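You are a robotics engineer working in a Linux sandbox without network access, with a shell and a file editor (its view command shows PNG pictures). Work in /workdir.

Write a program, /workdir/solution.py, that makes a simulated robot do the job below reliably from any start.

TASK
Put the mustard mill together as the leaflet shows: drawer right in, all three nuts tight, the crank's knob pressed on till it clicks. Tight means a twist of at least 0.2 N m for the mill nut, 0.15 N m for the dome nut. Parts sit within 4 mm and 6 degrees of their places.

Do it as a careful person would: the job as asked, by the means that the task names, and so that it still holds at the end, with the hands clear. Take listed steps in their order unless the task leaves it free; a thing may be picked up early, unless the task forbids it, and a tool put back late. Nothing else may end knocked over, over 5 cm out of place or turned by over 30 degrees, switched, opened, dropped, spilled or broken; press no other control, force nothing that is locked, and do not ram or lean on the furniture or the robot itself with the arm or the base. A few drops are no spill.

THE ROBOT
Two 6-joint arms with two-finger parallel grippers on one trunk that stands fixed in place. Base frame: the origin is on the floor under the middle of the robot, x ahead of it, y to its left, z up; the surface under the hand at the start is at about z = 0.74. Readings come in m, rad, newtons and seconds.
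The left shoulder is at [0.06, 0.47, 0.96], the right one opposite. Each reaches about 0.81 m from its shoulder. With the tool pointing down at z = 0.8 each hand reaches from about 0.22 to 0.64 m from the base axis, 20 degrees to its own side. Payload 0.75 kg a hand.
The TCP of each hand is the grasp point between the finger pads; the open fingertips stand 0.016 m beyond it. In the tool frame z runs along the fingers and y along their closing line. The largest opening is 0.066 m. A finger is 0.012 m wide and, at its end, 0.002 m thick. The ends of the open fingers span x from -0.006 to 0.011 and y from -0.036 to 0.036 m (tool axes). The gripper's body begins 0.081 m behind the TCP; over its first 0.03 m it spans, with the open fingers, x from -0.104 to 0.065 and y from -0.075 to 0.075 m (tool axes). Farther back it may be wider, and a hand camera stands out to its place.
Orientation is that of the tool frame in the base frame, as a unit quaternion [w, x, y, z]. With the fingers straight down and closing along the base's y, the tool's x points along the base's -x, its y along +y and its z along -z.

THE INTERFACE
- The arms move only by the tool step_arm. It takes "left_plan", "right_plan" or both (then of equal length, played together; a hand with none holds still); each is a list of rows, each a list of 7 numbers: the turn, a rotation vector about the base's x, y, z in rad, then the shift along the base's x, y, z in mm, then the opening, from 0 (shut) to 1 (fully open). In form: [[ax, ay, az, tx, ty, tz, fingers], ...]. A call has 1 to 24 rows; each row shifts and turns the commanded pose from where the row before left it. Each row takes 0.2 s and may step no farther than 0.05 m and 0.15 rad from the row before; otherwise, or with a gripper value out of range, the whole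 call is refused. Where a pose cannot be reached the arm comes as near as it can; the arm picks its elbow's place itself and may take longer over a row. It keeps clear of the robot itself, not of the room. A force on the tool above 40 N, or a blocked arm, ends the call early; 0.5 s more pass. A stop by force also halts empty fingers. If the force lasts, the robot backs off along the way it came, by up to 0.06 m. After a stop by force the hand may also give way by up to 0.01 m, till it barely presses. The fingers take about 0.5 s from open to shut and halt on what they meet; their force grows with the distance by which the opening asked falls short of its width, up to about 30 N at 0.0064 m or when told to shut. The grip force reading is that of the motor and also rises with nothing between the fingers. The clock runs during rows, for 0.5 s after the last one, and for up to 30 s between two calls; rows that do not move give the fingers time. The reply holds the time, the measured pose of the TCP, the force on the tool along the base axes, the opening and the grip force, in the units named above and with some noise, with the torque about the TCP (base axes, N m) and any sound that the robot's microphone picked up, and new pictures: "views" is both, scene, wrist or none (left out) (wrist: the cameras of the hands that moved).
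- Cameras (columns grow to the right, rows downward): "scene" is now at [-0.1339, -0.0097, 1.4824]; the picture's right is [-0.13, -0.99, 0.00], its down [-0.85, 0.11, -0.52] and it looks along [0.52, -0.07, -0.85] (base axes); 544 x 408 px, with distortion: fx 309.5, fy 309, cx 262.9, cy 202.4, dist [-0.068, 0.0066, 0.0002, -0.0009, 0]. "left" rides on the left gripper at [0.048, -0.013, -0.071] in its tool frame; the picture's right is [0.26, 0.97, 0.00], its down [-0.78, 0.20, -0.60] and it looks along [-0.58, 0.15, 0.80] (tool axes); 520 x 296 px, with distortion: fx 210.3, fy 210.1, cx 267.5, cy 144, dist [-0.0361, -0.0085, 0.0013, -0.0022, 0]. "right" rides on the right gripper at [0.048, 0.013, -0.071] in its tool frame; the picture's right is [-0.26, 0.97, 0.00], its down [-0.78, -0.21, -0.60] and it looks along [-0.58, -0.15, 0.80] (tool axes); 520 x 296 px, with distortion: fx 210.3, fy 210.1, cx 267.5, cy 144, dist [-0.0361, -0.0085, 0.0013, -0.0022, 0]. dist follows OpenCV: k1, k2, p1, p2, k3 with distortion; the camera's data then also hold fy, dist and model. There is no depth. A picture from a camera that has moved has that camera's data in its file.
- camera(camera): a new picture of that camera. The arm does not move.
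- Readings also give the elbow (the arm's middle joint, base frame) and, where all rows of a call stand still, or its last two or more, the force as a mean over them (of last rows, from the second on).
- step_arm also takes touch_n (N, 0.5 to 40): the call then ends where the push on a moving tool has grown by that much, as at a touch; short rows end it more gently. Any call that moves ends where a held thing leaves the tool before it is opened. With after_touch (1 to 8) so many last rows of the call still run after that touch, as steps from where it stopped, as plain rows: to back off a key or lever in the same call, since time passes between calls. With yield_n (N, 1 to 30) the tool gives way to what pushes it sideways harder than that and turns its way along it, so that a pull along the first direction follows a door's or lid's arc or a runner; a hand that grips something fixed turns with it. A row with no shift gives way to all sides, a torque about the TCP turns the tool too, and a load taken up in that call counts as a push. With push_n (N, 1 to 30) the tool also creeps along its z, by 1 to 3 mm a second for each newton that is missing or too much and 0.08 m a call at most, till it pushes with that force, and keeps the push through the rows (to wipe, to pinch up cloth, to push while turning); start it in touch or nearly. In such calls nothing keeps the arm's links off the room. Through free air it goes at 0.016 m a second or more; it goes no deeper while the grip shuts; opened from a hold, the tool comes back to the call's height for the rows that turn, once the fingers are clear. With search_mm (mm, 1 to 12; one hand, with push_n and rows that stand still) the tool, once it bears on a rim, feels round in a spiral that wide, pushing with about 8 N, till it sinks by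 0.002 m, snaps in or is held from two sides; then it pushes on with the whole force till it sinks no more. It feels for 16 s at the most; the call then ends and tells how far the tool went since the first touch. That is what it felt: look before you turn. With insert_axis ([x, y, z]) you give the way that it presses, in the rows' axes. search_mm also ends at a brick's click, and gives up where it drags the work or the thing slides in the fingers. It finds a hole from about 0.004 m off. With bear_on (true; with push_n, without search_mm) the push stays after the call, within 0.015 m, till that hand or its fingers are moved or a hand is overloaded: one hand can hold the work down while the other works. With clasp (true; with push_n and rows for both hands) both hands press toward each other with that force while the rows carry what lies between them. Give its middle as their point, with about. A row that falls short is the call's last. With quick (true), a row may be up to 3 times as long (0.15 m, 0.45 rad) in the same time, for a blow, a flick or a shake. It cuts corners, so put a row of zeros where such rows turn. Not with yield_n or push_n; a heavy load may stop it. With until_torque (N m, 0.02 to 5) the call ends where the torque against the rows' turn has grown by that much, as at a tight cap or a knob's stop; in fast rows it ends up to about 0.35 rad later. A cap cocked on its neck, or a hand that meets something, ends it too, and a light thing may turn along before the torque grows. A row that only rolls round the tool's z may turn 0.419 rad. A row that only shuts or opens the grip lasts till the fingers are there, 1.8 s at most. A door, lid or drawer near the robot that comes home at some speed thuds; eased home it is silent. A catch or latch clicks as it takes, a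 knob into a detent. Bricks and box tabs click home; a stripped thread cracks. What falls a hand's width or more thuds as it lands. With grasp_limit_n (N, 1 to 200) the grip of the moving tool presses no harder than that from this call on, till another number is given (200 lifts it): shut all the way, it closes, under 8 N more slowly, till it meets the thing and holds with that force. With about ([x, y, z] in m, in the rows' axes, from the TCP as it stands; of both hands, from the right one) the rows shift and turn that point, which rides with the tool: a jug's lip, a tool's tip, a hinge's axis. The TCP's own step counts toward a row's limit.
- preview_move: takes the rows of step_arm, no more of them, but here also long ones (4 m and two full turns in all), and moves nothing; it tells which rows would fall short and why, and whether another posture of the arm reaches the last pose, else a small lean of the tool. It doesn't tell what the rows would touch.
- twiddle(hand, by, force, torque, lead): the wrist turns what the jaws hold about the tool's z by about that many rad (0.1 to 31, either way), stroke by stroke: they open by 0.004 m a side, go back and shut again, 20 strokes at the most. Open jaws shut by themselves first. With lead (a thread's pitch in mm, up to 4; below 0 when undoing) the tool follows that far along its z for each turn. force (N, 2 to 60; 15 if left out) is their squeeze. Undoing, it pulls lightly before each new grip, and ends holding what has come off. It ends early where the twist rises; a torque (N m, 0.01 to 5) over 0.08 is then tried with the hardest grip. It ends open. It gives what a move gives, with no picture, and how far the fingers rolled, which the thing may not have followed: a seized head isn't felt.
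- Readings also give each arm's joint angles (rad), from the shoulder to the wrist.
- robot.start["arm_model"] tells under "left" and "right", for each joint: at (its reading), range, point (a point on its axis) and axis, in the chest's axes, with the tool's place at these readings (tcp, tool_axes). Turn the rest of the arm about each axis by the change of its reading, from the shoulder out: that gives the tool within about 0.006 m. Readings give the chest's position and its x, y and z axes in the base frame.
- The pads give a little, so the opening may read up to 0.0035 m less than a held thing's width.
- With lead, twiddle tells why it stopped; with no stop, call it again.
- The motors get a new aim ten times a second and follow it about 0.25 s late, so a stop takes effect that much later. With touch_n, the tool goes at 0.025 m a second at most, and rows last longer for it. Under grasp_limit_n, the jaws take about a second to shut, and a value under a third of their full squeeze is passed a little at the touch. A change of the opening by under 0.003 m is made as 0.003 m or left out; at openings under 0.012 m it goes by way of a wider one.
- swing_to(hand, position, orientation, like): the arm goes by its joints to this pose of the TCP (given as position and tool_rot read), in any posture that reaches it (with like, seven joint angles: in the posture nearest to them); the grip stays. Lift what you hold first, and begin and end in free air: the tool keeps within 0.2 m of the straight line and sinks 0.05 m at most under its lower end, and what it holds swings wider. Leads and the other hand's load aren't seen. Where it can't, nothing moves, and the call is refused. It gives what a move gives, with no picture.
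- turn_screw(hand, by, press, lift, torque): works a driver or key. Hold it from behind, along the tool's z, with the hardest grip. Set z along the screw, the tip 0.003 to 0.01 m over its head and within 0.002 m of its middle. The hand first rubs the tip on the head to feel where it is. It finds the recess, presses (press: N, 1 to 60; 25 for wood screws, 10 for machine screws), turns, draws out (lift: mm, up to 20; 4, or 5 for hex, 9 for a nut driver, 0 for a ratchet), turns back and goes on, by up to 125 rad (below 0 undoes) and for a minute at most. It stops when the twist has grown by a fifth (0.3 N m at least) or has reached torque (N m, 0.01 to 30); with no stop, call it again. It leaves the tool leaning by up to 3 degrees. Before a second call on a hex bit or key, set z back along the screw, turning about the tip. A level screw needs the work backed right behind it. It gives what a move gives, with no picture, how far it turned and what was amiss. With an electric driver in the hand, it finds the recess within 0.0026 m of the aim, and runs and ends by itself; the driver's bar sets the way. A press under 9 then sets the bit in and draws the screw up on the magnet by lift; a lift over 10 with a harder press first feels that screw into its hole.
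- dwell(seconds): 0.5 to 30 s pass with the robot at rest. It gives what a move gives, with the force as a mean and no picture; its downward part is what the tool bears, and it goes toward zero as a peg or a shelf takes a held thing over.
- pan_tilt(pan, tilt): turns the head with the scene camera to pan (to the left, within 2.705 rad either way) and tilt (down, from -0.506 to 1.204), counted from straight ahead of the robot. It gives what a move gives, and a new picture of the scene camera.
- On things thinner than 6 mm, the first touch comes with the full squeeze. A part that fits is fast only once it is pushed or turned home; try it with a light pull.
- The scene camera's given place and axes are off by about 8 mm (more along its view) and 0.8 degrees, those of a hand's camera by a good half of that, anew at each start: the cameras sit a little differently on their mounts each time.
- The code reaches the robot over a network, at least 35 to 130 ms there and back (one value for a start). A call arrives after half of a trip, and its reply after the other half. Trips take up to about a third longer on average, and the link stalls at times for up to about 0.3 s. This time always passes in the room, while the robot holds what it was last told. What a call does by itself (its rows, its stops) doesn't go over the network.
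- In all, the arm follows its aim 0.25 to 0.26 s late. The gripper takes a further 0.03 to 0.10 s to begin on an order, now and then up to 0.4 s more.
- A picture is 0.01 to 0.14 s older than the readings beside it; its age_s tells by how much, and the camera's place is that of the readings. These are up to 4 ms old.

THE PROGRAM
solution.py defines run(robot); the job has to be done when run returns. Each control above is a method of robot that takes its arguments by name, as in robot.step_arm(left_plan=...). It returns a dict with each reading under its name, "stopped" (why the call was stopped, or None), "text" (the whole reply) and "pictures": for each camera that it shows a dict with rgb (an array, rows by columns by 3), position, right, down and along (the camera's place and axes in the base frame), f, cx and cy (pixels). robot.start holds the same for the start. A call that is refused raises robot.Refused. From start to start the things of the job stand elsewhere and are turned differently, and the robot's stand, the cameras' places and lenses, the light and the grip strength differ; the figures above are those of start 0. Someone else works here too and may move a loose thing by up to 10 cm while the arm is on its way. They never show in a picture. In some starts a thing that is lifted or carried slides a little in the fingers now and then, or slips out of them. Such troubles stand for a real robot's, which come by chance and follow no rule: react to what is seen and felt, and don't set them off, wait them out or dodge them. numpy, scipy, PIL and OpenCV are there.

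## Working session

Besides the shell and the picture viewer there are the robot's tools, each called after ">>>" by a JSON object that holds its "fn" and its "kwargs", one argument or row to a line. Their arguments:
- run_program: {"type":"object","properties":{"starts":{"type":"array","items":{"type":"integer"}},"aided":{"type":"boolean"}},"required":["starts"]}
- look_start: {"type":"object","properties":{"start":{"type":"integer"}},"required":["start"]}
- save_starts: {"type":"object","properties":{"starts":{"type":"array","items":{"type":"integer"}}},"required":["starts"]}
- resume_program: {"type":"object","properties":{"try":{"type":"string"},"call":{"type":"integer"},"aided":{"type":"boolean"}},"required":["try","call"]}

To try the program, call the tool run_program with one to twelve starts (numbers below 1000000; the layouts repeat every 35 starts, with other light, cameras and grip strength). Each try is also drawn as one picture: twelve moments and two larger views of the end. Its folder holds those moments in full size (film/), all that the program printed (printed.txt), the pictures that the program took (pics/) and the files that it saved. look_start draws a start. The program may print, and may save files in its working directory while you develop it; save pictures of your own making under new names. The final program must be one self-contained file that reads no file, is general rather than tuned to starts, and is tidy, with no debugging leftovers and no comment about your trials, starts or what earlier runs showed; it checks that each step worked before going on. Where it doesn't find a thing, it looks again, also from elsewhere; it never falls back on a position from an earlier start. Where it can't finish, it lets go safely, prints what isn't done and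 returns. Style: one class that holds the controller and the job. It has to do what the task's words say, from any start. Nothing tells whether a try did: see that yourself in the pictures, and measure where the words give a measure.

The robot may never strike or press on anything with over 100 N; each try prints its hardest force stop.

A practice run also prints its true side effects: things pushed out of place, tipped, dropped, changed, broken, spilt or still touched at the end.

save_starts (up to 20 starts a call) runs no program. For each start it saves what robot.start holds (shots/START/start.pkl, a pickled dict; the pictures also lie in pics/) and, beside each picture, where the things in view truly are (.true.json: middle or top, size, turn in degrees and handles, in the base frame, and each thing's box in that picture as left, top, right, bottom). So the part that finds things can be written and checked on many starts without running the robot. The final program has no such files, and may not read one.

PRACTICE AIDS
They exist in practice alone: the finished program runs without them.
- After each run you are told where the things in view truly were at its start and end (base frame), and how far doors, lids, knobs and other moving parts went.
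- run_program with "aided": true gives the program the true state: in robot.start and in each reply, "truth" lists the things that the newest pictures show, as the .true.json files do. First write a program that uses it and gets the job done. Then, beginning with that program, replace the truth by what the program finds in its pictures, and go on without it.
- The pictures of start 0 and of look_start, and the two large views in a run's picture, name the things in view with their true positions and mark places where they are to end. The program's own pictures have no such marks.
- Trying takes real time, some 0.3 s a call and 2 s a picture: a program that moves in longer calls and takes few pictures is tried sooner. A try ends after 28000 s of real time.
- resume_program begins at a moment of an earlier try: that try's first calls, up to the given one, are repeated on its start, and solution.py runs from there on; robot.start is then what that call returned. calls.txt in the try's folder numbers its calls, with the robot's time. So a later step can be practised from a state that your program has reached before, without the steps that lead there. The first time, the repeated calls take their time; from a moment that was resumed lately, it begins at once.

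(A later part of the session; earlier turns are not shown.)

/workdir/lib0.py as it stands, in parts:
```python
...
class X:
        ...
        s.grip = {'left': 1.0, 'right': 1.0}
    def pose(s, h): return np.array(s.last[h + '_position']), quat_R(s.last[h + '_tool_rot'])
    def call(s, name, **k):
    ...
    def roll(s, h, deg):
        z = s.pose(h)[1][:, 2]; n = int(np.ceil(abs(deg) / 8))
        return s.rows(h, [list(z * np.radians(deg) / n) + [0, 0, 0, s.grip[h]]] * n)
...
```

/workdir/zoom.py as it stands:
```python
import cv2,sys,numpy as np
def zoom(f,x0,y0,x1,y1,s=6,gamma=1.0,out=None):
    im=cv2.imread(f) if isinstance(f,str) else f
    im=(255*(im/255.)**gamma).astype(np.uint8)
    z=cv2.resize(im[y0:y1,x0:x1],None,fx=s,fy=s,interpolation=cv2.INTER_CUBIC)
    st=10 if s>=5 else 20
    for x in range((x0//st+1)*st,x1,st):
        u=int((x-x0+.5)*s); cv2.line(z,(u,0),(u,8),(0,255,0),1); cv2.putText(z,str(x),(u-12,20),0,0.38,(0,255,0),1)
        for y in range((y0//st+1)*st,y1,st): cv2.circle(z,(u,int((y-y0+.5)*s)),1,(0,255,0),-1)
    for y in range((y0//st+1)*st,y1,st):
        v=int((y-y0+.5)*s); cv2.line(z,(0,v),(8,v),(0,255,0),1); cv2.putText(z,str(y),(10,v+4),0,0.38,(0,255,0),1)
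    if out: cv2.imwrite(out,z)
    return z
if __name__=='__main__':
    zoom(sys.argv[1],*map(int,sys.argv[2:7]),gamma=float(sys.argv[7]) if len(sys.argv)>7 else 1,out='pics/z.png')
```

View /workdir/pics/z.png

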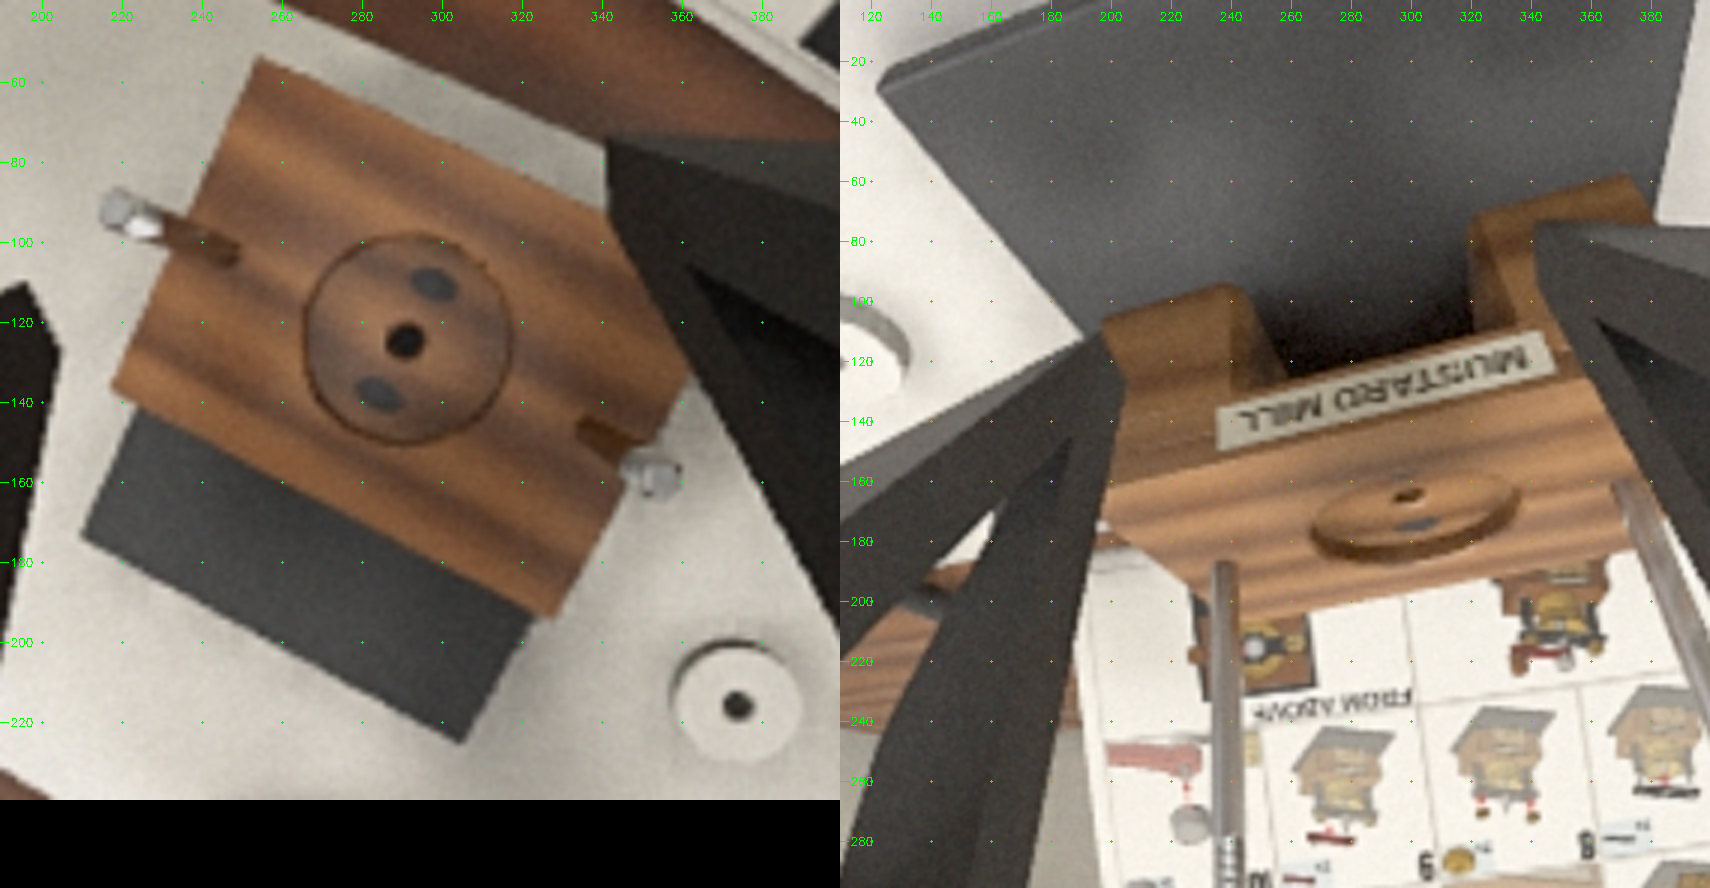

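```bash
cd /workdir; cat > src/a_geom.py <<'E'
"""Puts the mustard mill together.

Lengths are in mm, angles in degrees unless a name says otherwise, poses are 4x4 matrices.
The hand cameras are located by fitting edge models of the mill and its parts to their pictures,
so that each part is steered onto its seat by what the camera sees, not by the joint readings.
"""
import itertools
from collections import namedtuple

import cv2
import numpy as np
from scipy import ndimage
from scipy.optimize import least_squares
from scipy.spatial import ConvexHull
from scipy.spatial.transform import Rotation

# ---------------------------------------------------------------- poses

X, Y, Z = np.eye(3)


def unit(v):
    v = np.asarray(v, float)
    return v / np.maximum(np.linalg.norm(v, axis=-1, keepdims=True), 1e-12)


def turn(axis, degrees):
    return cv2.Rodrigues(unit(axis) * np.radians(degrees))[0]


def turn_of(vector):
    return cv2.Rodrigues(np.array(vector, float))[0]


def vector_of(rotation):
    """Rotation vector in rad."""
    return Rotation.from_matrix(rotation).as_rotvec()


def turn_between(a, b):
    """The shortest rotation that takes direction a to direction b."""
    a, b = unit(a), unit(b)
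    cross = np.cross(a, b)
    if np.linalg.norm(cross) < 1e-9:
        return np.eye(3) if a @ b > 0 else turn(np.cross(a, X if abs(a[0]) < 0.9 else Y), 180)
    return turn_of(unit(cross) * np.arctan2(np.linalg.norm(cross), a @ b))


def angle_between(a, b):
    return np.degrees(np.arccos(np.clip(unit(a) @ unit(b), -1, 1)))


def pose(place=(0, 0, 0), rotation=None):
    m = np.eye(4)
    m[:3, 3] = place
    if rotation is not None:
        m[:3, :3] = rotation
    return m


def inverse(m):
    return pose(-m[:3, :3].T @ m[:3, 3], m[:3, :3].T)


def apply(m, points):
    return np.asarray(points, float) @ m[:3, :3].T + m[:3, 3]


def turned_about(point, rotation):
    return pose(np.asarray(point) - rotation @ point, rotation)


def heading(v):
    return np.degrees(np.arctan2(v[1], v[0]))


def level(degrees):
    return np.array([np.cos(np.radians(degrees)), np.sin(np.radians(degrees)), 0.0])


def wrap(degrees, period=360.0):
    return (degrees + period / 2) % period - period / 2


# ---------------------------------------------------------------- shapes

# points and tangents sample the edges; flanks are turned surfaces, whose outline depends on the view;
# blocks (convex) and lathes are the solids that hide things.
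Shape = namedtuple('Shape', 'points tangents weights flanks blocks lathes')
SPACING = 2.0


def edges(points, tangents, weight):
    return Shape(points, tangents, np.full(len(points), float(weight)), [], [], [])


def join(*shapes):
    return Shape(*(np.concatenate([s[i] for s in shapes]) for i in range(3)),
                 *(sum((s[i] for s in shapes), []) for i in range(3, 6)))


def moved(shape, m):
    flanks = [(m @ frame, *rest) for frame, *rest in shape.flanks]
    back = inverse(m)
    blocks = [(planes @ back, colour, [(apply(m, c), m[:3, :3] @ a, r) for c, a, r in bores])
              for planes, colour, bores in shape.blocks]
    lathes = [(m @ frame, *rest) for frame, *rest in shape.lathes]
    return Shape(apply(m, shape.points), shape.tangents @ m[:3, :3].T, shape.weights, flanks, blocks, lathes)


def line(a, b, weight=1.0, spacing=SPACING):
    a, b = np.array(a, float), np.array(b, float)
    n = max(1, int(np.linalg.norm(b - a) / spacing + 0.013))
    share = (np.arange(n)[:, None] + 1.0) / (n + 1)
    return edges(a + share * (b - a), np.tile(unit(b - a), (n, 1)), weight)


def outline(corners, z, weight=1.0, spacing=SPACING):
    return join(*(line((*a, z), (*b, z), weight, spacing) for a, b in zip(corners, np.roll(corners, -1, 0))))


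def circle(radius, z, at=(0, 0), weight=1.0):
    n = max(14, int(2 * np.pi * radius / SPACING + 0.013))
    a = (np.arange(n) + 0.5) * 2 * np.pi / n
    ring = np.stack([np.cos(a), np.sin(a), 0 * a], 1)
    return edges(ring * radius + (*at, z), np.cross(Z, ring), weight)


def block(corners, colour, bores=()):
    """The convex solid around the corners, less the bores (x, y, radius) along z; it has no edges."""
    planes = np.unique(np.round(ConvexHull(corners).equations, 6), axis=0)
    holes = [(np.array([x, y, 0.0]), Z, r) for x, y, r in bores]
    return Shape(np.zeros((0, 3)), np.zeros((0, 3)), np.zeros(0), [], [(planes, colour, holes)], [])


def prism(corners, z0, z1, colour, weight=1.0, spacing=SPACING, bores=()):
    solid = block([(*c, z) for c in corners for z in (z0, z1)], colour, bores)
    if not weight:
        return solid
    uprights = [line((*c, z0), (*c, z1), weight, spacing) for c in corners]
    return join(solid, outline(corners, z0, weight, spacing), outline(corners, z1, weight, spacing), *uprights)


def rectangle(x0, x1, y0, y1):
    return [(x0, y0), (x1, y0), (x1, y1), (x0, y1)]


def box(x0, x1, y0, y1, z0, z1, colour, weight=1.0, spacing=SPACING, bores=()):
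    return prism(rectangle(x0, x1, y0, y1), z0, z1, colour, weight, spacing, bores)


def lathe(profile, colour, at=(0, 0), flank=1.0):
    """A turned solid about z; the profile's points are (radius, z, weight of the circle there)."""
    frame = pose((*at, 0))
    cuts = np.array([(*a[:2], *b[:2]) for a, b in zip(profile, profile[1:])], float)
    flanks = [(frame, *cut, flank) for cut in cuts if cut[3] - cut[1] > 1.2 and min(cut[0], cut[2]) > 0 and flank]
    circles = [circle(r, z, at, weight) for r, z, weight in profile if r > 0 and weight]
    return join(Shape(np.zeros((0, 3)), np.zeros((0, 3)), np.zeros(0), flanks, [], [(frame, cuts, colour)]), *circles)


def edges_seen_from(shape, eye):
    """All edge samples of a shape, with the outlines that its turned surfaces have for this eye."""
    points, tangents, weights = [shape.points], [shape.tangents], [shape.weights]
    for frame, r0, z0, r1, z1, weight in shape.flanks:
        ex, ey, ez = (eye - frame[:3, 3]) @ frame[:3, :3]
        cosine = (r0 + (r1 - r0) * (ez - z0) / (z1 - z0)) / max(np.hypot(ex, ey), 1e-6)
        if abs(cosine) > 0.97:
            continue
        n = max(1, int(np.hypot(r1 - r0, z1 - z0) / SPACING + 0.013))
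        share = (np.arange(n)[:, None] + 0.5) / n
        for side in (-1, 1):
            a = np.arctan2(ey, ex) + side * np.arccos(cosine)
            low, high = apply(frame, [(r * np.cos(a), r * np.sin(a), z) for r, z in ((r0, z0), (r1, z1))])
            points.append(low + share * (high - low))
            tangents.append(np.tile(unit(high - low), (n, 1)))
            weights.append(np.full(n, weight))
    return np.concatenate(points), np.concatenate(tangents), np.concatenate(weights)


def cast(shape, eye, rays):
    """Depth, in ray lengths, and colour of what each ray from the eye meets first."""
    depth, colours = np.full(len(rays), np.inf), np.full(len(rays), -1)
    with np.errstate(divide='ignore', invalid='ignore'):
        for planes, colour, bores in shape.blocks:
            slope = rays @ planes[:, :3].T
            t = -(planes[:, :3] @ eye + planes[:, 3]) / slope
            near = np.where(slope < 0, t, -np.inf).max(1)
            far = np.where(slope >= 0, t, np.inf).min(1)
            for centre, axis, radius in bores:
                e, d = np.cross(eye - centre, axis), np.cross(rays, axis)
                a, b, c = (d * d).sum(1), d @ e, e @ e - radius ** 2
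                inside = a * near ** 2 + 2 * b * near + c < 0
                near = np.where(inside, (np.sqrt(b * b - a * c) - b) / a, near)
            hit = (near < far) & (near > 0) & (near < depth)
            depth[hit], colours[hit] = near[hit], colour
        for frame, cuts, colour in shape.lathes:
            e, d = (eye - frame[:3, 3]) @ frame[:3, :3], rays @ frame[:3, :3]
            middle = Z * (cuts[:, 1].min() + cuts[:, 3].max()) / 2
            size = np.hypot(cuts[:, [0, 2]], cuts[:, [1, 3]] - middle[2]).max() + 0.1
            close = np.flatnonzero((e - middle) @ (e - middle) - (d @ (e - middle)) ** 2 / (d * d).sum(1) < size ** 2)
            if not len(close):
                continue
            dx, dy, dz = d[close].T[:, :, None]
            r0, z0, r1, z1 = cuts.T
            flat = np.abs(z1 - z0) < 1e-6
            k = (r1 - r0) / np.where(flat, 1, z1 - z0)
            r = r0 + k * (e[2] - z0)
            a = dx * dx + dy * dy - (k * dz) ** 2
            b = e[0] * dx + e[1] * dy - r * k * dz
            root = np.sqrt(b * b - a * (e[0] ** 2 + e[1] ** 2 - r * r))
            t = (z0 - e[2]) / dz
            out = np.hypot(e[0] + t * dx, e[1] + t * dy)
            best = np.where(flat & ((out - r0) * (out - r1) <= 0) & (t > 0), t, np.inf)
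            for t in ((-b - root) / a, (-b + root) / a):
                z = e[2] + t * dz
                best = np.minimum(best, np.where(~flat & ((z - z0) * (z - z1) <= 0) & (t > 0), t, np.inf))
            best = best.min(1)
            hit = best < depth[close]
            depth[close[hit]], colours[close[hit]] = best[hit], colour
    return depth, colours


# ---------------------------------------------------------------- pictures

# lens is (fx, fy, cx, cy, k1, k2, p1, p2); given is the camera's pose as the robot reckons it
Picture = namedtuple('Picture', 'rgb tone lens given')


def picture_of(data):
    rgb = np.asarray(data['rgb'], np.float32)
    lens = (data['f'], data.get('fy', data['f']), data['cx'], data['cy'], *np.asarray(data.get('dist', np.zeros(4)))[:4])
    axes = Rotation.from_matrix(np.array([data['right'], data['down'], data['along']]).T).as_matrix()
    tone = cv2.GaussianBlur(np.log(rgb + 40.0), (0, 0), 0.6)
    return Picture(rgb, tone, lens, pose(np.asarray(data['position']) * 1000, axes))


def project(lens, points):
    """Pixels of points given in the camera's frame; far outside the picture for those out of view."""
    fx, fy, cx, cy, k1, k2, p1, p2 = lens
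    z = np.maximum(points[..., 2], 1e-3)
    x, y = points[..., 0] / z, points[..., 1] / z
    rr = np.minimum(x * x + y * y, 2.9)
    bend = 1 + k1 * rr + k2 * rr * rr
    return np.stack([cx + fx * (x * bend + 2 * p1 * x * y + p2 * (rr + 2 * x * x)),
                     cy + fy * (y * bend + 2 * p2 * x * y + p1 * (rr + 2 * y * y))], -1)


def rays_of(lens, pixels):
    """Rays of unit depth, in the camera's frame."""
    pixels = np.asarray(pixels, float)
    rays = np.concatenate([(pixels - lens[2:4]) / lens[:2], np.ones(pixels.shape[:-1] + (1,))], -1)
    for _ in range(12):
        rays[..., :2] += (pixels - project(lens, rays)) / lens[:2]
    return rays


def sample(image, pixels):
    flat = pixels.reshape(-1, 2).astype(np.float32)
    grid = np.resize(flat, (-(-len(flat) // 512), 512, 2))
    values = cv2.remap(image, grid, None, cv2.INTER_LINEAR, borderMode=cv2.BORDER_REPLICATE)
    return values.reshape((-1,) + image.shape[2:])[:len(flat)].reshape(pixels.shape[:-1] + image.shape[2:])


def in_frame(picture, pixels, margin=2):
    rows, columns = picture.rgb.shape[:2]
    return ((pixels >= margin) & (pixels <= (columns - 1 - margin, rows - 1 - margin))).all(-1)
E
cat > dev.py <<'E'
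import glob,json,pickle,os,sys,time
for _f in sorted(glob.glob('/workdir/src/[a-d]_*.py')): exec(compile(open(_f).read(),_f,'exec'))
np.set_printoptions(precision=2, suppress=True, linewidth=200)
def load(f):
    d=json.load(open(f[:-4]+'.json')); d['rgb']=cv2.imread(f)[:,:,::-1].copy()
    return picture_of(d)
def pic(run,n,h): return load(glob.glob(f'/workdir/runs/{run}*/pics/{n:03d}_{h}.png')[0])
def draw(p,px,s=3,cols=None,crop=None,gamma=0.75,flip=False,extra=None,label=None):
    im=(255*(p.rgb[:,:,::-1]/255)**gamma).astype(np.uint8)
    H,W=im.shape[:2]
    x0,y0,x1,y1=crop if crop is not None else (0,0,W,H)
    M=np.array([[s,0,(-x0+.5)*s-.5],[0,s,(-y0+.5)*s-.5]],float)
    im=cv2.warpAffine(im,M,(int((x1-x0)*s),int((y1-y0)*s)),flags=cv2.INTER_CUBIC)
    def dots(px,cols,c0):
        for i,q in enumerate(px):
            u=(M@[*q,1])*16
            if abs(u).max()<1e6: cv2.circle(im,(int(u[0]),int(u[1])),int(16*max(.8,s/5)),c0 if cols is None else tuple(map(int,cols[i])),-1,cv2.LINE_AA,4)
    dots(px,cols,(0,255,0))
    if extra is not None: dots(extra,None,(255,0,255))
    if flip: im=cv2.rotate(im,cv2.ROTATE_180)
    if label: cv2.putText(im,label,(4,16),0,0.5,(0,255,255),1,cv2.LINE_AA)
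    return im
def sheet(ims,cols,out='/workdir/pics/m.png'):
    H=max(i.shape[0] for i in ims);W=max(i.shape[1] for i in ims)
    ims=[cv2.copyMakeBorder(i,0,H-i.shape[0],0,W-i.shape[1],0) for i in ims]
    while len(ims)%cols: ims.append(np.zeros_like(ims[0]))
    cv2.imwrite(out,np.vstack([np.hstack(ims[i:i+cols]) for i in range(0,len(ims),cols)]))
E
python3 - <<'E'
from zoom import zoom
import numpy as np,cv2
ims=[zoom(f'runs/008_start0/pics/{n:03d}_right.png',0,0,520,296,2,0.5) for n in (24,28,31,33)]
cv2.imwrite('pics/z.png',np.vstack([np.hstack(ims[:2]),np.hstack(ims[2:])]))
E
```

```text
(no output)
```

View /workdir/pics/z.png

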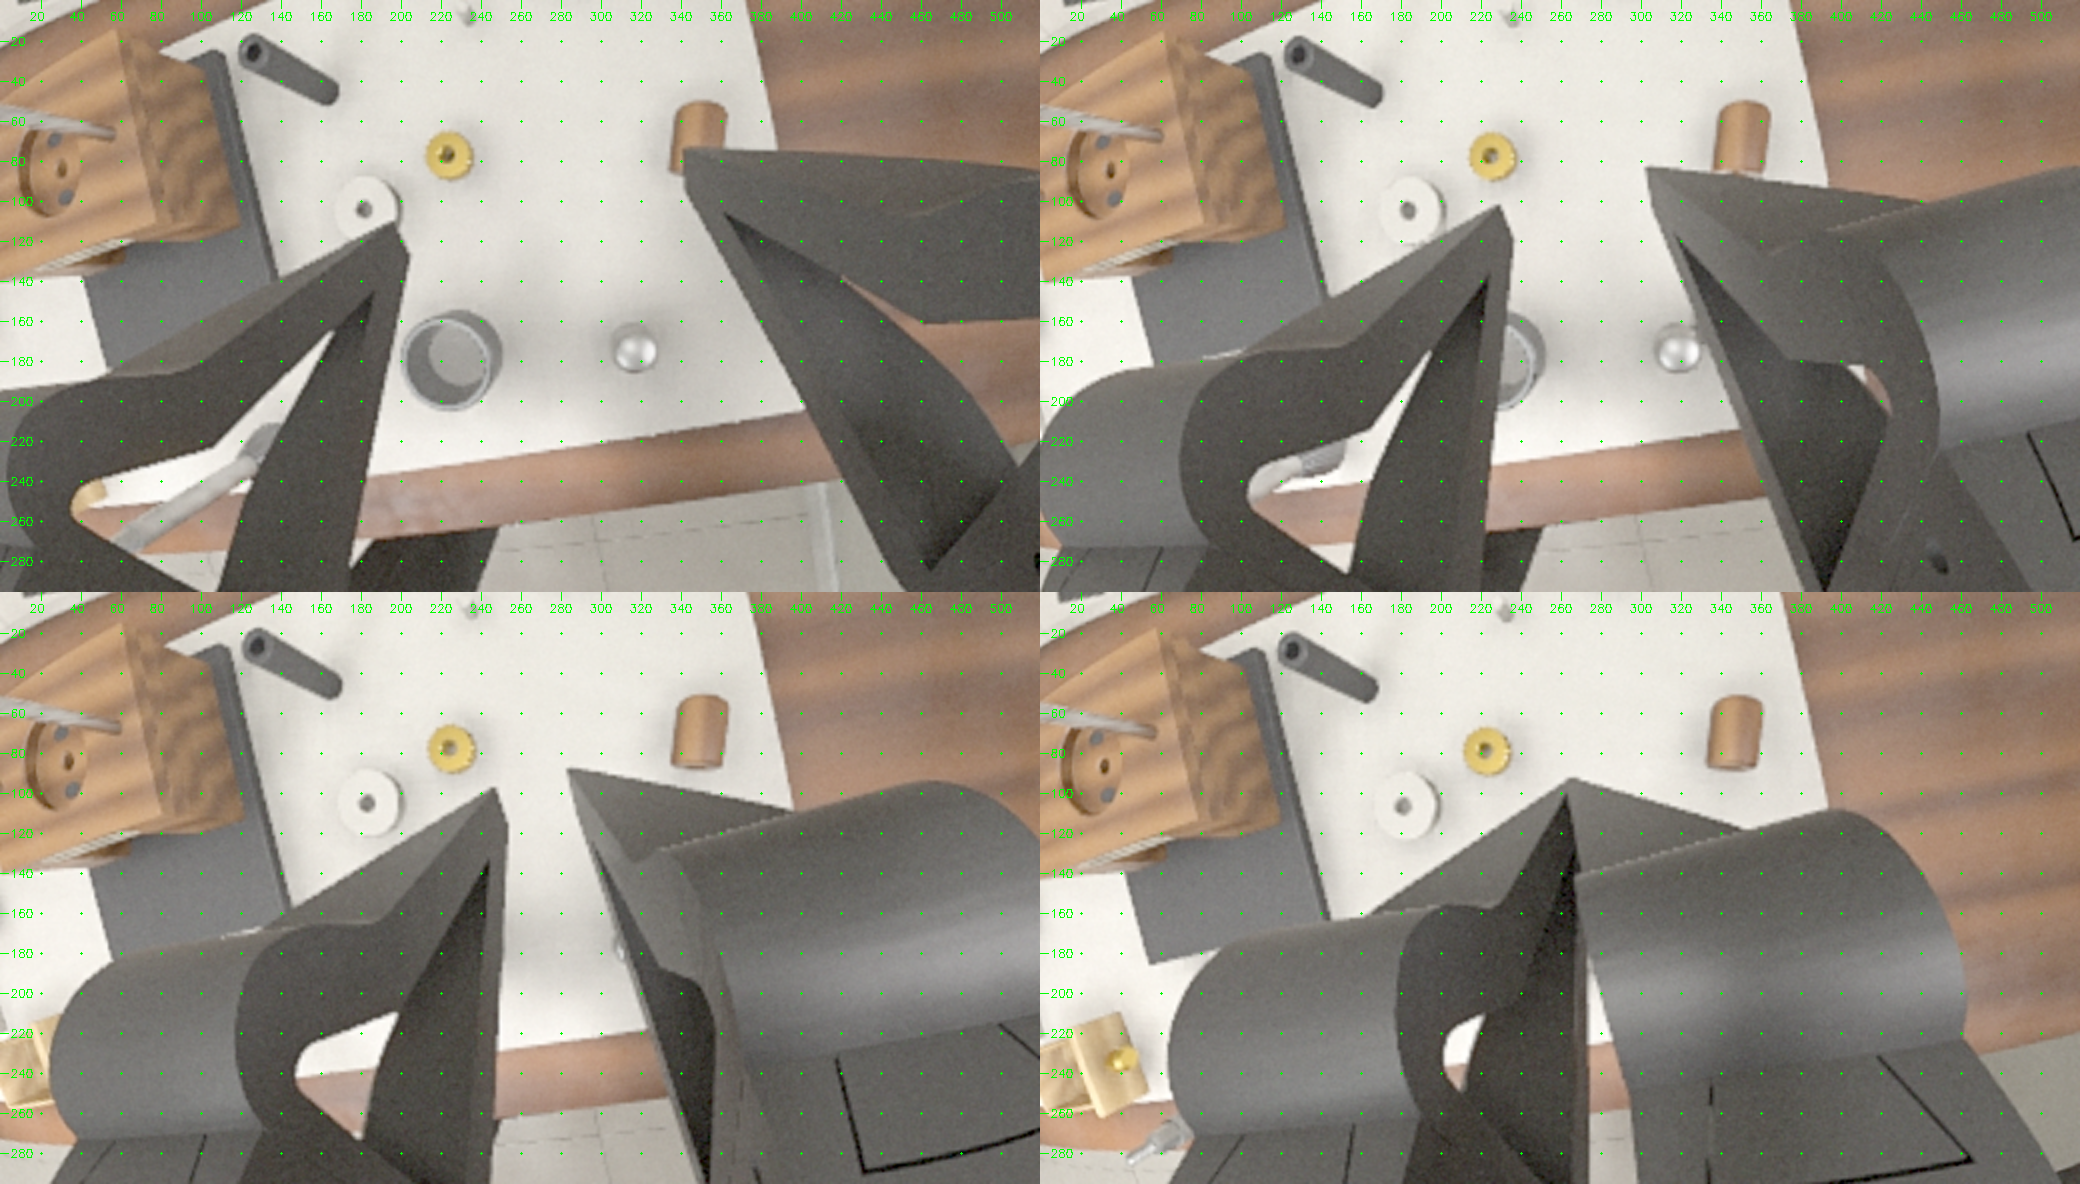

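```bash
cd /workdir; python3 - <<'E'
exec(open('dev.py').read())
ims=[]
for s in range(0,38):
    st=pickle.load(open(f'shots/{s}/start.pkl','rb'))
    for h in ('right','left'):
        p=picture_of(st['pictures'][h]); q=st[h+'_tool_rot']
        T=pose(np.array(st[h+'_position'])*1000,Rotation.from_quat([*q[1:],q[0]]).as_matrix())
        C=inverse(T)@p.given
        if s<8: print(s,h,C[:3,3],np.degrees(vector_of(C[:3,:3])),np.round(p.lens,3))
        if h=='right' and s<12:
            tips=np.array([[x,y,z] for y in (-33,33) for x,z in ((-6,16),(6,16),(0,0))])
            ims.append(draw(p,project(p.lens,apply(inverse(C),tips)),s=1.5,crop=(100,40,420,200),gamma=0.6,label=str(s)))
sheet(ims,4)
E
```

```text
0 right [ 47.82  12.99 -71.12] [-25.63 -33.41 100.77] [210.3  210.1  267.5  144.    -0.04  -0.01   0.    -0.  ]
0 left [ 47.79 -12.79 -72.28] [-31.14 -23.98  72.39] [210.3  210.1  267.5  144.    -0.04  -0.01   0.    -0.  ]
1 right [ 47.92  12.74 -71.15] [-25.57 -33.4  100.79] [210.3  210.1  267.5  144.    -0.04  -0.01   0.    -0.  ]
1 left [ 48.01 -12.94 -71.74] [-31.04 -23.93  72.33] [210.3  210.1  267.5  144.    -0.04  -0.01   0.    -0.  ]
2 right [ 48.13  12.84 -70.8 ] [-25.69 -33.4  100.73] [210.3  210.1  267.5  144.    -0.04  -0.01   0.    -0.  ]
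2 left [ 47.53 -12.78 -72.18] [-31.21 -23.96  72.32] [210.3  210.1  267.5  144.    -0.04  -0.01   0.    -0.  ]
3 right [ 48.12  12.77 -71.18] [-25.7  -33.24 100.85] [210.3  210.1  267.5  144.    -0.04  -0.01   0.    -0.  ]
3 left [ 48.11 -12.77 -72.42] [-31.2 -23.9  72.3] [210.3  210.1  267.5  144.    -0.04  -0.01   0.    -0.  ]
4 right [ 47.54  12.7  -71.37] [-25.66 -33.35 100.7 ] [210.3  210.1  267.5  144.    -0.04  -0.01   0.    -0.  ]
4 left [ 48.09 -12.68 -72.12] [-31.18 -23.99  72.34] [210.3  210.1  267.5  144.    -0.04  -0.01   0.    -0.  ]
5 right [ 48.08  12.46 -70.83] [-25.73 -33.26 100.92] [210.3  210.1  267.5  144.    -0.04  -0.01   0.    -0.  ]
5 left [ 48.95 -12.86 -71.39] [-31.17 -24.05  72.47] [210.3  210.1  267.5  144.    -0.04  -0.01   0.    -0.  ]
6 right [ 48.27  13.01 -70.67] [-25.52 -33.3  100.94] [210.3  210.1  267.5  144.    -0.04  -0.01   0.    -0.  ]
6 left [ 48.29 -12.59 -72.16] [-31.01 -23.94  72.4 ] [210.3  210.1  267.5  144.    -0.04  -0.01   0.    -0.  ]
7 right [ 48.02  12.56 -71.1 ] [-25.78 -33.34 100.82] [210.3  210.1  267.5  144.    -0.04  -0.01   0.    -0.  ]
7 left [ 48.01 -12.44 -71.94] [-31.18 -24.05  72.43] [210.3  210.1  267.5  144.    -0.04  -0.01   0.    -0.  ]
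```

View /workdir/pics/m.png

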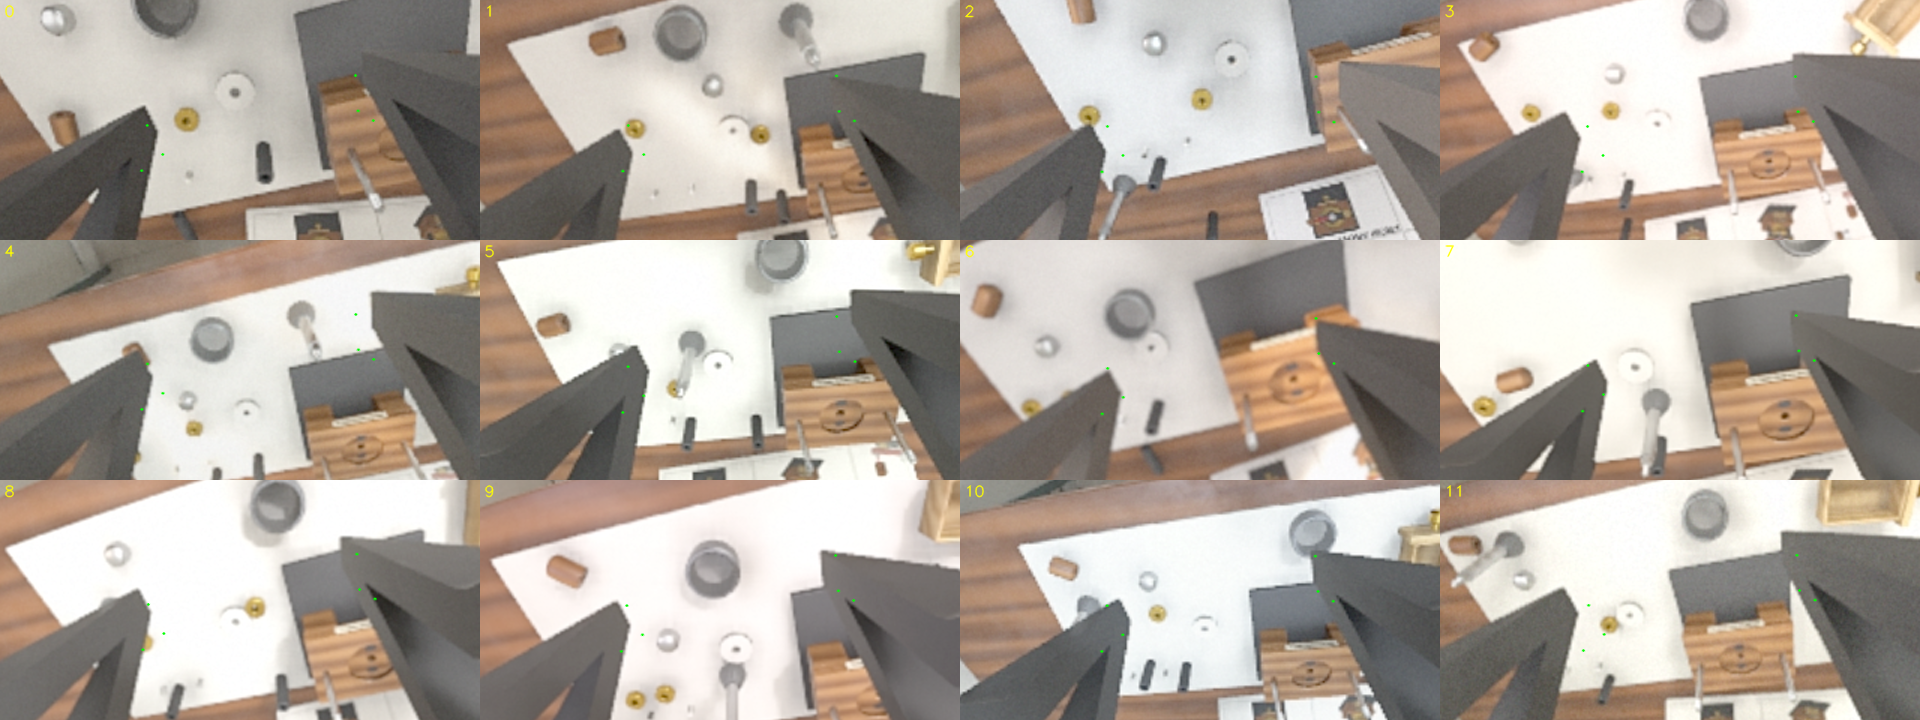

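```bash
cd /workdir; cat > src/b_fit.py <<'E'


# ---------------------------------------------------------------- fitting shapes to pictures

WHITE, TABLE, WALNUT, BEECH, IRON, BLACK, GREY, BRASS, RED, STEEL, FINGER = range(11)
COLOURS = np.array([(195, 193, 186), (112, 68, 46), (135, 84, 48), (160, 122, 75), (50, 50, 51), (36, 36, 38),
                    (68, 68, 68), (148, 108, 22), (135, 38, 34), (130, 130, 130), (26, 25, 23)], float)
TONES = np.log(COLOURS + 40)

# view: the shape's pose in the camera's frame; doubt: its covariance; match: the share of edges that were found
Fit = namedtuple('Fit', 'view doubt match count')
Samples = namedtuple('Samples', 'points pixels normals weights contrast')


def doubt_of(frame, turns, shifts):
    """Covariance of a small motion (rad, mm), from spreads about and along the axes of a frame."""
    axes, carry = frame[:3, :3], np.zeros((6, 6))
    carry[:3, :3] = carry[3:, 3:] = axes
    carry[3:, :3] = np.cross(frame[:3, 3], axes.T).T
    carry = carry * np.concatenate([np.radians(turns) * np.ones(3), shifts * np.ones(3)])
    return carry @ carry.T


def motion_of(m):
    return np.concatenate([vector_of(m[:3, :3]), m[:3, 3]])


def visible_edges(picture, shape, around):
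    """The edges of a shape that nothing hides, with the change of colour to expect across each."""
    points, tangents, weights = edges_seen_from(shape, np.zeros(3))
    pixels = project(picture.lens, points)
    keep = in_frame(picture, pixels, 4) & (points[:, 2] > 15)
    points, tangents, weights, pixels = points[keep], tangents[keep], weights[keep], pixels[keep]
    step = project(picture.lens, points + 0.05 * tangents) - pixels
    length = np.linalg.norm(step, axis=1) * SPACING / 0.05
    normals = unit(step[:, ::-1] * (1, -1))
    world = join(shape, *around)
    rays = rays_of(picture.lens, np.concatenate([pixels - 0.7 * normals, pixels + 0.7 * normals]))
    depth, colour = (a.reshape(2, -1) for a in cast(world, np.zeros(3), rays))
    keep = (depth.max(0) > points[:, 2] * 0.988 - 0.5) & (colour != FINGER).all(0)
    keep &= (depth.min(0) < points[:, 2] * 1.04 + 4)
    plain = (colour[0] == colour[1]) | (colour < 0).any(0) | (colour == STEEL).any(0)
    contrast = np.where(plain[:, None], 0.0, TONES[colour[1]] - TONES[colour[0]])
    weights = weights * np.clip(length / 3, 0.05, 1.3)
    return Samples(points[keep], pixels[keep], normals[keep], weights[keep], contrast[keep])


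def edge_strength(change, contrast):
    """How well changes of tone per pixel (samples x ... x 3) answer the contrast expected, from 0 to 1."""
    shape = (len(contrast),) + (1,) * (change.ndim - 2)
    size = np.linalg.norm(contrast, axis=1).reshape(shape)
    along = (change * unit(contrast).reshape(shape + (3,))).sum(-1)
    full = np.sqrt((change * change).sum(-1))
    strength = np.where(size > 0.45, np.maximum(along, 0.2 * full), full)
    return strength, strength / (strength + 0.05 + 0.05 * size)


def edge_candidates(picture, samples, reach):
    """For each sample the offsets along its normal of the four strongest edges, and their worth."""
    offsets = np.arange(-reach - 1, reach + 1.01, 0.5)
    tangents = samples.normals[:, ::-1] * (1, -1)
    grid = samples.pixels[:, None] + offsets[:, None] * samples.normals[:, None]
    tones = sum(sample(picture.tone, grid + k * tangents[:, None]) for k in (-1.2, 0, 1.2)) / 3
    strength, worth = edge_strength(tones[:, 2:] - tones[:, :-2], samples.contrast)
    before, middle, after = strength[:, :-2], strength[:, 1:-1], strength[:, 2:]
    worth = np.where((middle > before) & (middle >= after) & (middle > 0.02), worth[:, 1:-1], 0)
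    places = offsets[2:-2] + 0.25 * (before - after) / np.minimum(before - 2 * middle + after, -1e-6)
    best = np.argsort(-worth, 1)[:, :4]
    return np.take_along_axis(places, best, 1), np.take_along_axis(worth, best, 1)


def pixel_motion(lens, points):
    """How the points' pixels move with a small motion of the shape: points x 2 x 6."""
    moves = [np.cross(axis, points) for axis in np.eye(3)] + [np.tile(axis, (len(points), 1)) for axis in np.eye(3)]
    pixels = project(lens, points)
    return np.stack([(project(lens, points + 1e-4 * m) - pixels) / 1e-4 for m in moves], -1)


def best_shifts(picture, samples, doubt, count):
    """Searches the picture for the edges as a whole, and gives the likeliest motions that take them there."""
    moves = np.average(pixel_motion(picture.lens, samples.points), 0, samples.weights)
    spread = moves @ doubt @ moves.T + 0.5 * np.eye(2)
    reach = int(min(3 * np.sqrt(np.linalg.eigvalsh(spread)[1]), 45))
    if reach < 4:
        return [np.zeros(6)]
    pick = np.unique(np.searchsorted(np.cumsum(samples.weights), np.linspace(0, samples.weights.sum(), 162)[1:-1]))
    pad = reach + 1
    slopes = [np.pad(cv2.Sobel(cv2.GaussianBlur(picture.tone, (0, 0), 0.8), -1, *d, scale=1 / 8), ((pad, pad), (pad, pad), (0, 0)))
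              for d in ((1, 0), (0, 1))]
    score = 0
    for i in pick:
        u, v = np.round(samples.pixels[i]).astype(int) + 1
        change = sum(n * s[v:v + 2 * reach + 1, u:u + 2 * reach + 1] for n, s in zip(samples.normals[i], slopes))
        score = score + edge_strength(change[None], samples.contrast[i:i + 1])[1][0] / len(pick)
    shifts = np.stack(np.meshgrid(*[np.arange(-reach, reach + 1.0)] * 2), -1)
    score = score - 0.006 * (shifts @ np.linalg.inv(spread) * shifts).sum(-1)
    peaks = score == ndimage.maximum_filter(score, 5)
    order = np.argsort(-score[peaks])[:count]
    order = order[score[peaks][order] > score.max() - 0.12]
    return [doubt @ moves.T @ np.linalg.solve(spread, shift) for shift in shifts[peaks][order]]


def settle(picture, shape, expected, doubt, view, around, rounds=((7, 3.0), (4, 1.6), (3, 0.9), (2, 0.6))):
    """Draws the shape's edges onto those in the picture, weighing that against where it was expected."""
    prior = np.linalg.inv(doubt + doubt_of(expected, 1e-3, 1e-3))
    for reach, scatter in rounds:
        samples = visible_edges(picture, moved(shape, view), around)
        if len(samples.points) < 8:
            return Fit(expected, doubt, 0.0, 0)
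        places, worth = edge_candidates(picture, samples, reach)
        slopes = (pixel_motion(picture.lens, samples.points) * samples.normals[:, :, None]).sum(1)
        so_far, motion = motion_of(view @ inverse(expected)), np.zeros(6)
        for _ in range(4):
            misses = places - (slopes @ motion)[:, None]
            belief = worth ** 2 * np.exp(-0.5 * (misses / scatter) ** 2)
            belief /= belief.sum(1, keepdims=True) + 0.04
            trust = samples.weights * belief.sum(1) / (1.5 * scatter) ** 2
            wanted = (belief * places).sum(1) / np.maximum(belief.sum(1), 1e-9)
            knowledge = slopes.T @ (slopes * trust[:, None]) + prior
            motion = np.linalg.solve(knowledge, slopes.T @ (trust * wanted) - prior @ so_far)
        middle = samples.points.mean(0)
        view = pose(motion[3:] + np.cross(motion[:3], middle)) @ turned_about(middle, turn_of(motion[:3])) @ view
    found = (np.minimum(2 * worth, 1) * np.exp(-0.5 * (misses / 0.8) ** 2)).max(1)
    return Fit(view, np.linalg.inv(knowledge), np.average(found, weights=samples.weights), samples.weights.sum())


def surprise(view, expected, doubt):
    """The squared distance of a view from the one expected, in standard deviations."""
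    at_part = inverse(pose(expected[:3, 3]))
    carry = np.eye(6)
    carry[3:, :3] = np.cross(at_part[:3, 3], np.eye(3)).T
    motion = np.concatenate([vector_of(view[:3, :3] @ expected[:3, :3].T), view[:3, 3] - expected[:3, 3]])
    return motion @ np.linalg.solve(carry @ (doubt + doubt_of(expected, 0.05, 0.05)) @ carry.T, motion)


def fit(picture, shape, expected, doubt, around=(), tries=3):
    """Finds a shape near the view expected; around are shapes, in the camera's frame, that hide or back it."""
    samples = visible_edges(picture, moved(shape, expected), around)
    if len(samples.points) < 8:
        return Fit(expected, doubt, 0.0, 0)
    middle, fits = samples.points.mean(0), []
    for motion in best_shifts(picture, samples, doubt, tries):
        start = pose(motion[3:] + np.cross(motion[:3], middle)) @ turned_about(middle, turn_of(motion[:3])) @ expected
        fits.append(settle(picture, shape, expected, doubt, start, around))
    return max(fits, key=lambda f: f.match * min(1, 1.5 * f.count / samples.weights.sum()) ** 0.5
               - 0.003 * surprise(f.view, expected, doubt))
E
cat >> dev.py <<'E'
def readings(run):
    """picture file -> (readings at that time)"""
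    d=glob.glob(f'/workdir/runs/{run}*')[0]
    L=pickle.load(open(d+'/log.pkl','rb')); last={}; out=[]
    for name,k,r in L:
        last={**last,**r}
        for cam,data in (r.get('pictures') or {}).items(): out.append((cam,picture_of(data),last))
    return out
def tool_of(r,h):
    q=r[h+'_tool_rot']; return pose(np.array(r[h+'_position'])*1000,Rotation.from_quat([*q[1:],q[0]]).as_matrix())
def overlay(p,shape,view,around=(),**k):
    s=visible_edges(p,moved(shape,view),around)
    if len(s.points)==0: return draw(p,[],**k)
    pl,w=edge_candidates(p,s,2)
    f=(np.minimum(2*w,1)*np.exp(-.5*(pl/.8)**2)).max(1)
    if k.get('crop')=='auto':
        c=(s.pixels.min(0)+s.pixels.max(0))/2; r=k.pop('half',None) or (s.pixels.max(0)-s.pixels.min(0)).max()/2+10
        size=k.pop('size',400); k['s']=size/(2*r); k['crop']=(c[0]-r,c[1]-r,c[0]+r,c[1]+r)
    return draw(p,s.pixels,cols=[(0,255*min(1,2*a),255*min(1,2-2*a)) for a in f],**k)
E
cat > t_fing.py <<'E'
exec(open('dev.py').read())
L=[l for l in readings('008') if l[0]=='right']
# triangulate finger features from the openings 66,33,16,0 (start 0)
p=L[1][1]; T=tool_of(L[1][2],'right'); C=inverse(T)@p.given
feats={'A tip1':(-1,[(66,197,110),(33,230,102),(16.5,247,97),(0,263,93)]),'A tip2':(-1,[(66,204,127),(33,236,118),(16.5,253,116)]),
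'B tip1':(1,[(66,341,73),(33,304,83),(16.5,284,88)]),'B tip2':(1,[(66,342,93),(33,307,105)]),
'A notch':(-1,[(66,187,144),(33,225,136),(16.5,244,133)]),'B notch':(1,[(66,362,106),(33,319,115)]),
'A knee':(-1,[(66,90,186),(33,162,172),(16.5,192,164),(0,230,158)]),
'A outer':(-1,[(66,52,187),(33,140,149)])}
for n,(sg,obs) in feats.items():
    def res(P): return np.concatenate([project(p.lens,apply(inverse(C),P+Y*sg*w/2))-(u,v) for w,u,v in obs])
    r=least_squares(res,np.zeros(3)); print(n,r.x,np.abs(r.fun).max())
E
python3 t_fing.py
```

```text
A tip1 [11.64  1.36 19.48] 0.6826529902115226
A tip2 [ 4.    2.35 15.57] 1.106865570788159
B tip1 [12.66  2.87 17.58] 0.9254626800380947
B tip2 [ 2.33  2.96 18.41] 1.9001141639846253
A notch [ 6.42  0.45 -1.46] 1.0477579010928935
B notch [4.63 5.66 1.52] 0.22990262527787308
A knee [ 24.72  -0.59 -39.91] 5.3290324401614555
A outer [ 35.4    8.74 -49.98] 8.933389422621417
```

```bash
cd /workdir; cat >> dev.py <<'E'
from scipy.spatial import cKDTree
def bundle(build, dims, free, items, rounds=((5,2.),(3,1.),(2,.7),(2,.5),(2,.5)), sig=3.0, verbose=True):
    """items: dicts(picture, view, expected, doubt, around). Refines dims[free] and the views."""
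    dims=dict(dims); d0=np.array([dims[k] for k in free],float); nd=len(free)
    for reach,sc in rounds:
        base=build(dims); pert=[build({**dims,k:dims[k]+1e-4}) for k in free]
        data=[]
        for it in items:
            p=it['picture']; sh=moved(base,it['view']); s=visible_edges(p,sh,it.get('around',()))
            if len(s.points)<8: data.append(None); continue
            P0=edges_seen_from(sh,np.zeros(3))[0]; idx=cKDTree(P0).query(s.points)[1]
            Jd=np.zeros((len(idx),nd))
            for j,q in enumerate(pert):
                P1=edges_seen_from(moved(q,it['view']),np.zeros(3))[0]
                if len(P1)==len(P0): Jd[:,j]=((project(p.lens,P1[idx])-s.pixels)*s.normals).sum(1)/1e-4
            Jp=(pixel_motion(p.lens,s.points)*s.normals[:,:,None]).sum(1)
            pl,w=edge_candidates(p,s,reach)
            prior=np.linalg.inv(it['doubt']+doubt_of(it['expected'],1e-3,1e-3))
            data.append([s,Jd,Jp,pl,w,prior,motion_of(it['view']@inverse(it['expected'])),np.zeros(6)])
        dd=np.zeros(nd); cur=np.array([dims[k] for k in free],float)
        for _ in range(6):
            A=np.eye(nd)/sig**2; b=-(cur-d0)/sig**2; keep=[]; ms=[]
            for D in data:
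                if D is None: keep.append(None); continue
                s,Jd,Jp,pl,w,prior,sf,mo=D
                mi=pl-(Jd@dd+Jp@mo)[:,None]; be=w**2*np.exp(-.5*(mi/sc)**2); be/=be.sum(1,keepdims=True)+.04
                tr=s.weights*be.sum(1)/(1.5*sc)**2; wa=(be*pl).sum(1)/np.maximum(be.sum(1),1e-9)
                Hi=np.linalg.inv(Jp.T@(Jp*tr[:,None])+prior); B=Jp.T@(Jd*tr[:,None]); g=Jp.T@(tr*wa)-prior@sf
                A+=Jd.T@(Jd*tr[:,None])-B.T@Hi@B; b+=Jd.T@(tr*wa)-B.T@Hi@g; keep.append((Hi,B,g))
                ms.append(np.average((np.minimum(2*w,1)*np.exp(-.5*(mi/.8)**2)).max(1),weights=s.weights))
            dd=np.linalg.solve(A,b)
            for D,K in zip(data,keep):
                if D: D[7]=K[0]@(K[2]-K[1]@dd)
        for k,v in zip(free,dd): dims[k]+=v
        for it,D in zip(items,data):
            if D:
                m=D[7]; c=D[0].points.mean(0)
                it['view']=pose(m[3:]+np.cross(m[:3],c))@turned_about(c,turn_of(m[:3]))@it['view']
    if verbose:
        sd=np.sqrt(np.diag(np.linalg.inv(A)))
        print(' '.join(f'{k}={dims[k]:.2f}({s:.2f})' for k,s in zip(free,sd))); print('match',np.array(ms))
    return dims
def rough_fingers(w,grow=7):
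    out=[]
    for sg in (1,-1):
        pts=[(x,sg*(w/2+y),z) for x,y,z in [(-4-grow,-grow,17+grow),(9+grow,-grow,17+grow),(-4-grow,2+grow,17+grow),(9+grow,2+grow,17+grow),(-30,-grow,-55),(32,-grow,-55),(-30,28,-55),(32,28,-55)]]
        out.append(block(pts,FINGER))
    return join(*out)
E
cat > t_body.py <<'E'
exec(open('dev.py').read())
def build(d):
    x0=d['x0']; H=d['H']
    parts=[box(x0,x0+180,-78,78,0,d['base'],IRON,spacing=4),
      box(d['tf'],d['tb'],-d['tw'],d['tw'],d['H0'],H,WALNUT,spacing=3,bores=[(0,0,d['rr'])]),
      circle(d['rr'],H),circle(d['rr'],d['Hr'],weight=.5),circle(d['rh'],d['Hr']),
      box(-35,35,-35,35,d['H0'],d['Hr'],WALNUT,0)]
    for sg in (1,-1):
        parts.append(box(d['wf'],d['wb'],*sorted((sg*d['wi'],sg*d['wo'])),d['base'],d['H0'],WALNUT,spacing=3))
        parts.append(lathe([(d['rs'],H,.5),(d['rs'],d['top']-1,0),(d['rs']-1,d['top'],.7),(0,d['top'],0)],STEEL,at=(0,sg*d['sy'])))
    cx=x0+90-42
    parts.append(box(cx-155,cx+155,-380,380,-8,0,WHITE,0)); parts.append(outline(rectangle(cx-155,cx+155,-380,380),0,spacing=8))
    return join(*parts)
dims=dict(x0=-122,H=60,base=10,tf=-50,tb=50,tw=70,H0=46,rr=28,Hr=54,rh=5,wf=-48,wb=48,wi=32,wo=68,rs=4,sy=55,top=146)
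items=[]
for run,sel in (('008',lambda i,n:i>=n-6),('005',lambda i,n:i>=n-6 or i in (n-14,))):
    L=[l for l in readings(run) if l[0]=='right']
    for i,(h,p,r) in enumerate(L):
        if not sel(i,len(L)): continue
        W=pose((482-90-dims['x0'],-67,748)); T=inverse(p.given)@tool_of(r,h)
        ex=inverse(p.given)@W; around=[moved(rough_fingers(r[h+'_gripper_width']*1000),T)]
        dbt=doubt_of(T,3.5,6)
        t=time.time(); f=fit(p,build(dims),ex,dbt,around); print(run,i,f.match,f.count,time.time()-t)
        items.append(dict(picture=p,view=f.view,expected=ex,doubt=dbt,around=around,r=r))
free=[k for k in dims if k!='top']
dims=bundle(build,dims,free,items)
for it in items:
    f=fit(it['picture'],build(dims),it['expected'],it['doubt'],it['around']); it['view']=f.view
dims=bundle(build,dims,free,items)
sheet([overlay(it['picture'],build(dims),it['view'],it['around'],s=1.5,crop=(90,0,430,296)) for it in items[:12]],4)
E
python3 t_body.py
```

```text
008 6 0.663893982537661 388.80802652048055 0.11106538772583008
008 7 0.6387601933591929 249.68142997717774 0.13007044792175293
008 8 0.6064617206658172 253.8665935000198 0.09946370124816895
008 9 0.6368832098920184 255.31283531250628 0.06902813911437988
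008 10 0.5630542396024185 210.74950629965028 0.09862303733825684
008 11 0.5843014703379747 256.45177205553534 0.07041573524475098
005 16 0.6862265877587778 92.4156300775083 0.09426331520080566
005 24 0.6173278385742472 275.59152495410524 0.10944080352783203
005 25 0.6574563648493957 272.63985662462017 0.12638568878173828
005 26 0.7310824038551215 278.7025250370568 0.09643840789794922
005 27 0.5694063684396093 285.78669983671534 0.11958956718444824
005 28 0.6558730457893517 290.1477676432436 0.11892867088317871
005 29 0.684583198348758 268.6300860421667 0.12667202949523926
x0=-118.13(0.14) H=64.14(0.18) base=9.14(0.17) tf=-50.74(0.07) tb=52.89(0.10) tw=70.51(0.08) H0=50.02(0.19) rr=28.80(0.04) Hr=56.42(0.23) rh=4.52(0.10) wf=-49.81(0.11) wb=50.02(1.73) wi=31.49(0.11) wo=68.19(0.12) rs=3.78(0.03) sy=54.51(0.08)
match [0.83 0.81 0.85 0.8  0.89 0.86 0.74 0.71 0.73 0.76 0.6  0.65 0.76]
x0=-117.87(0.13) H=65.26(0.17) base=9.28(0.17) tf=-50.41(0.07) tb=52.81(0.10) tw=70.28(0.08) H0=50.50(0.19) rr=28.65(0.04) Hr=57.99(0.21) rh=4.57(0.09) wf=-49.11(0.10) wb=50.61(1.73) wi=29.79(0.12) wo=68.33(0.12) rs=3.78(0.03) sy=54.28(0.08)
match [0.82 0.84 0.85 0.84 0.89 0.88 0.68 0.71 0.76 0.77 0.71 0.76 0.78]
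```

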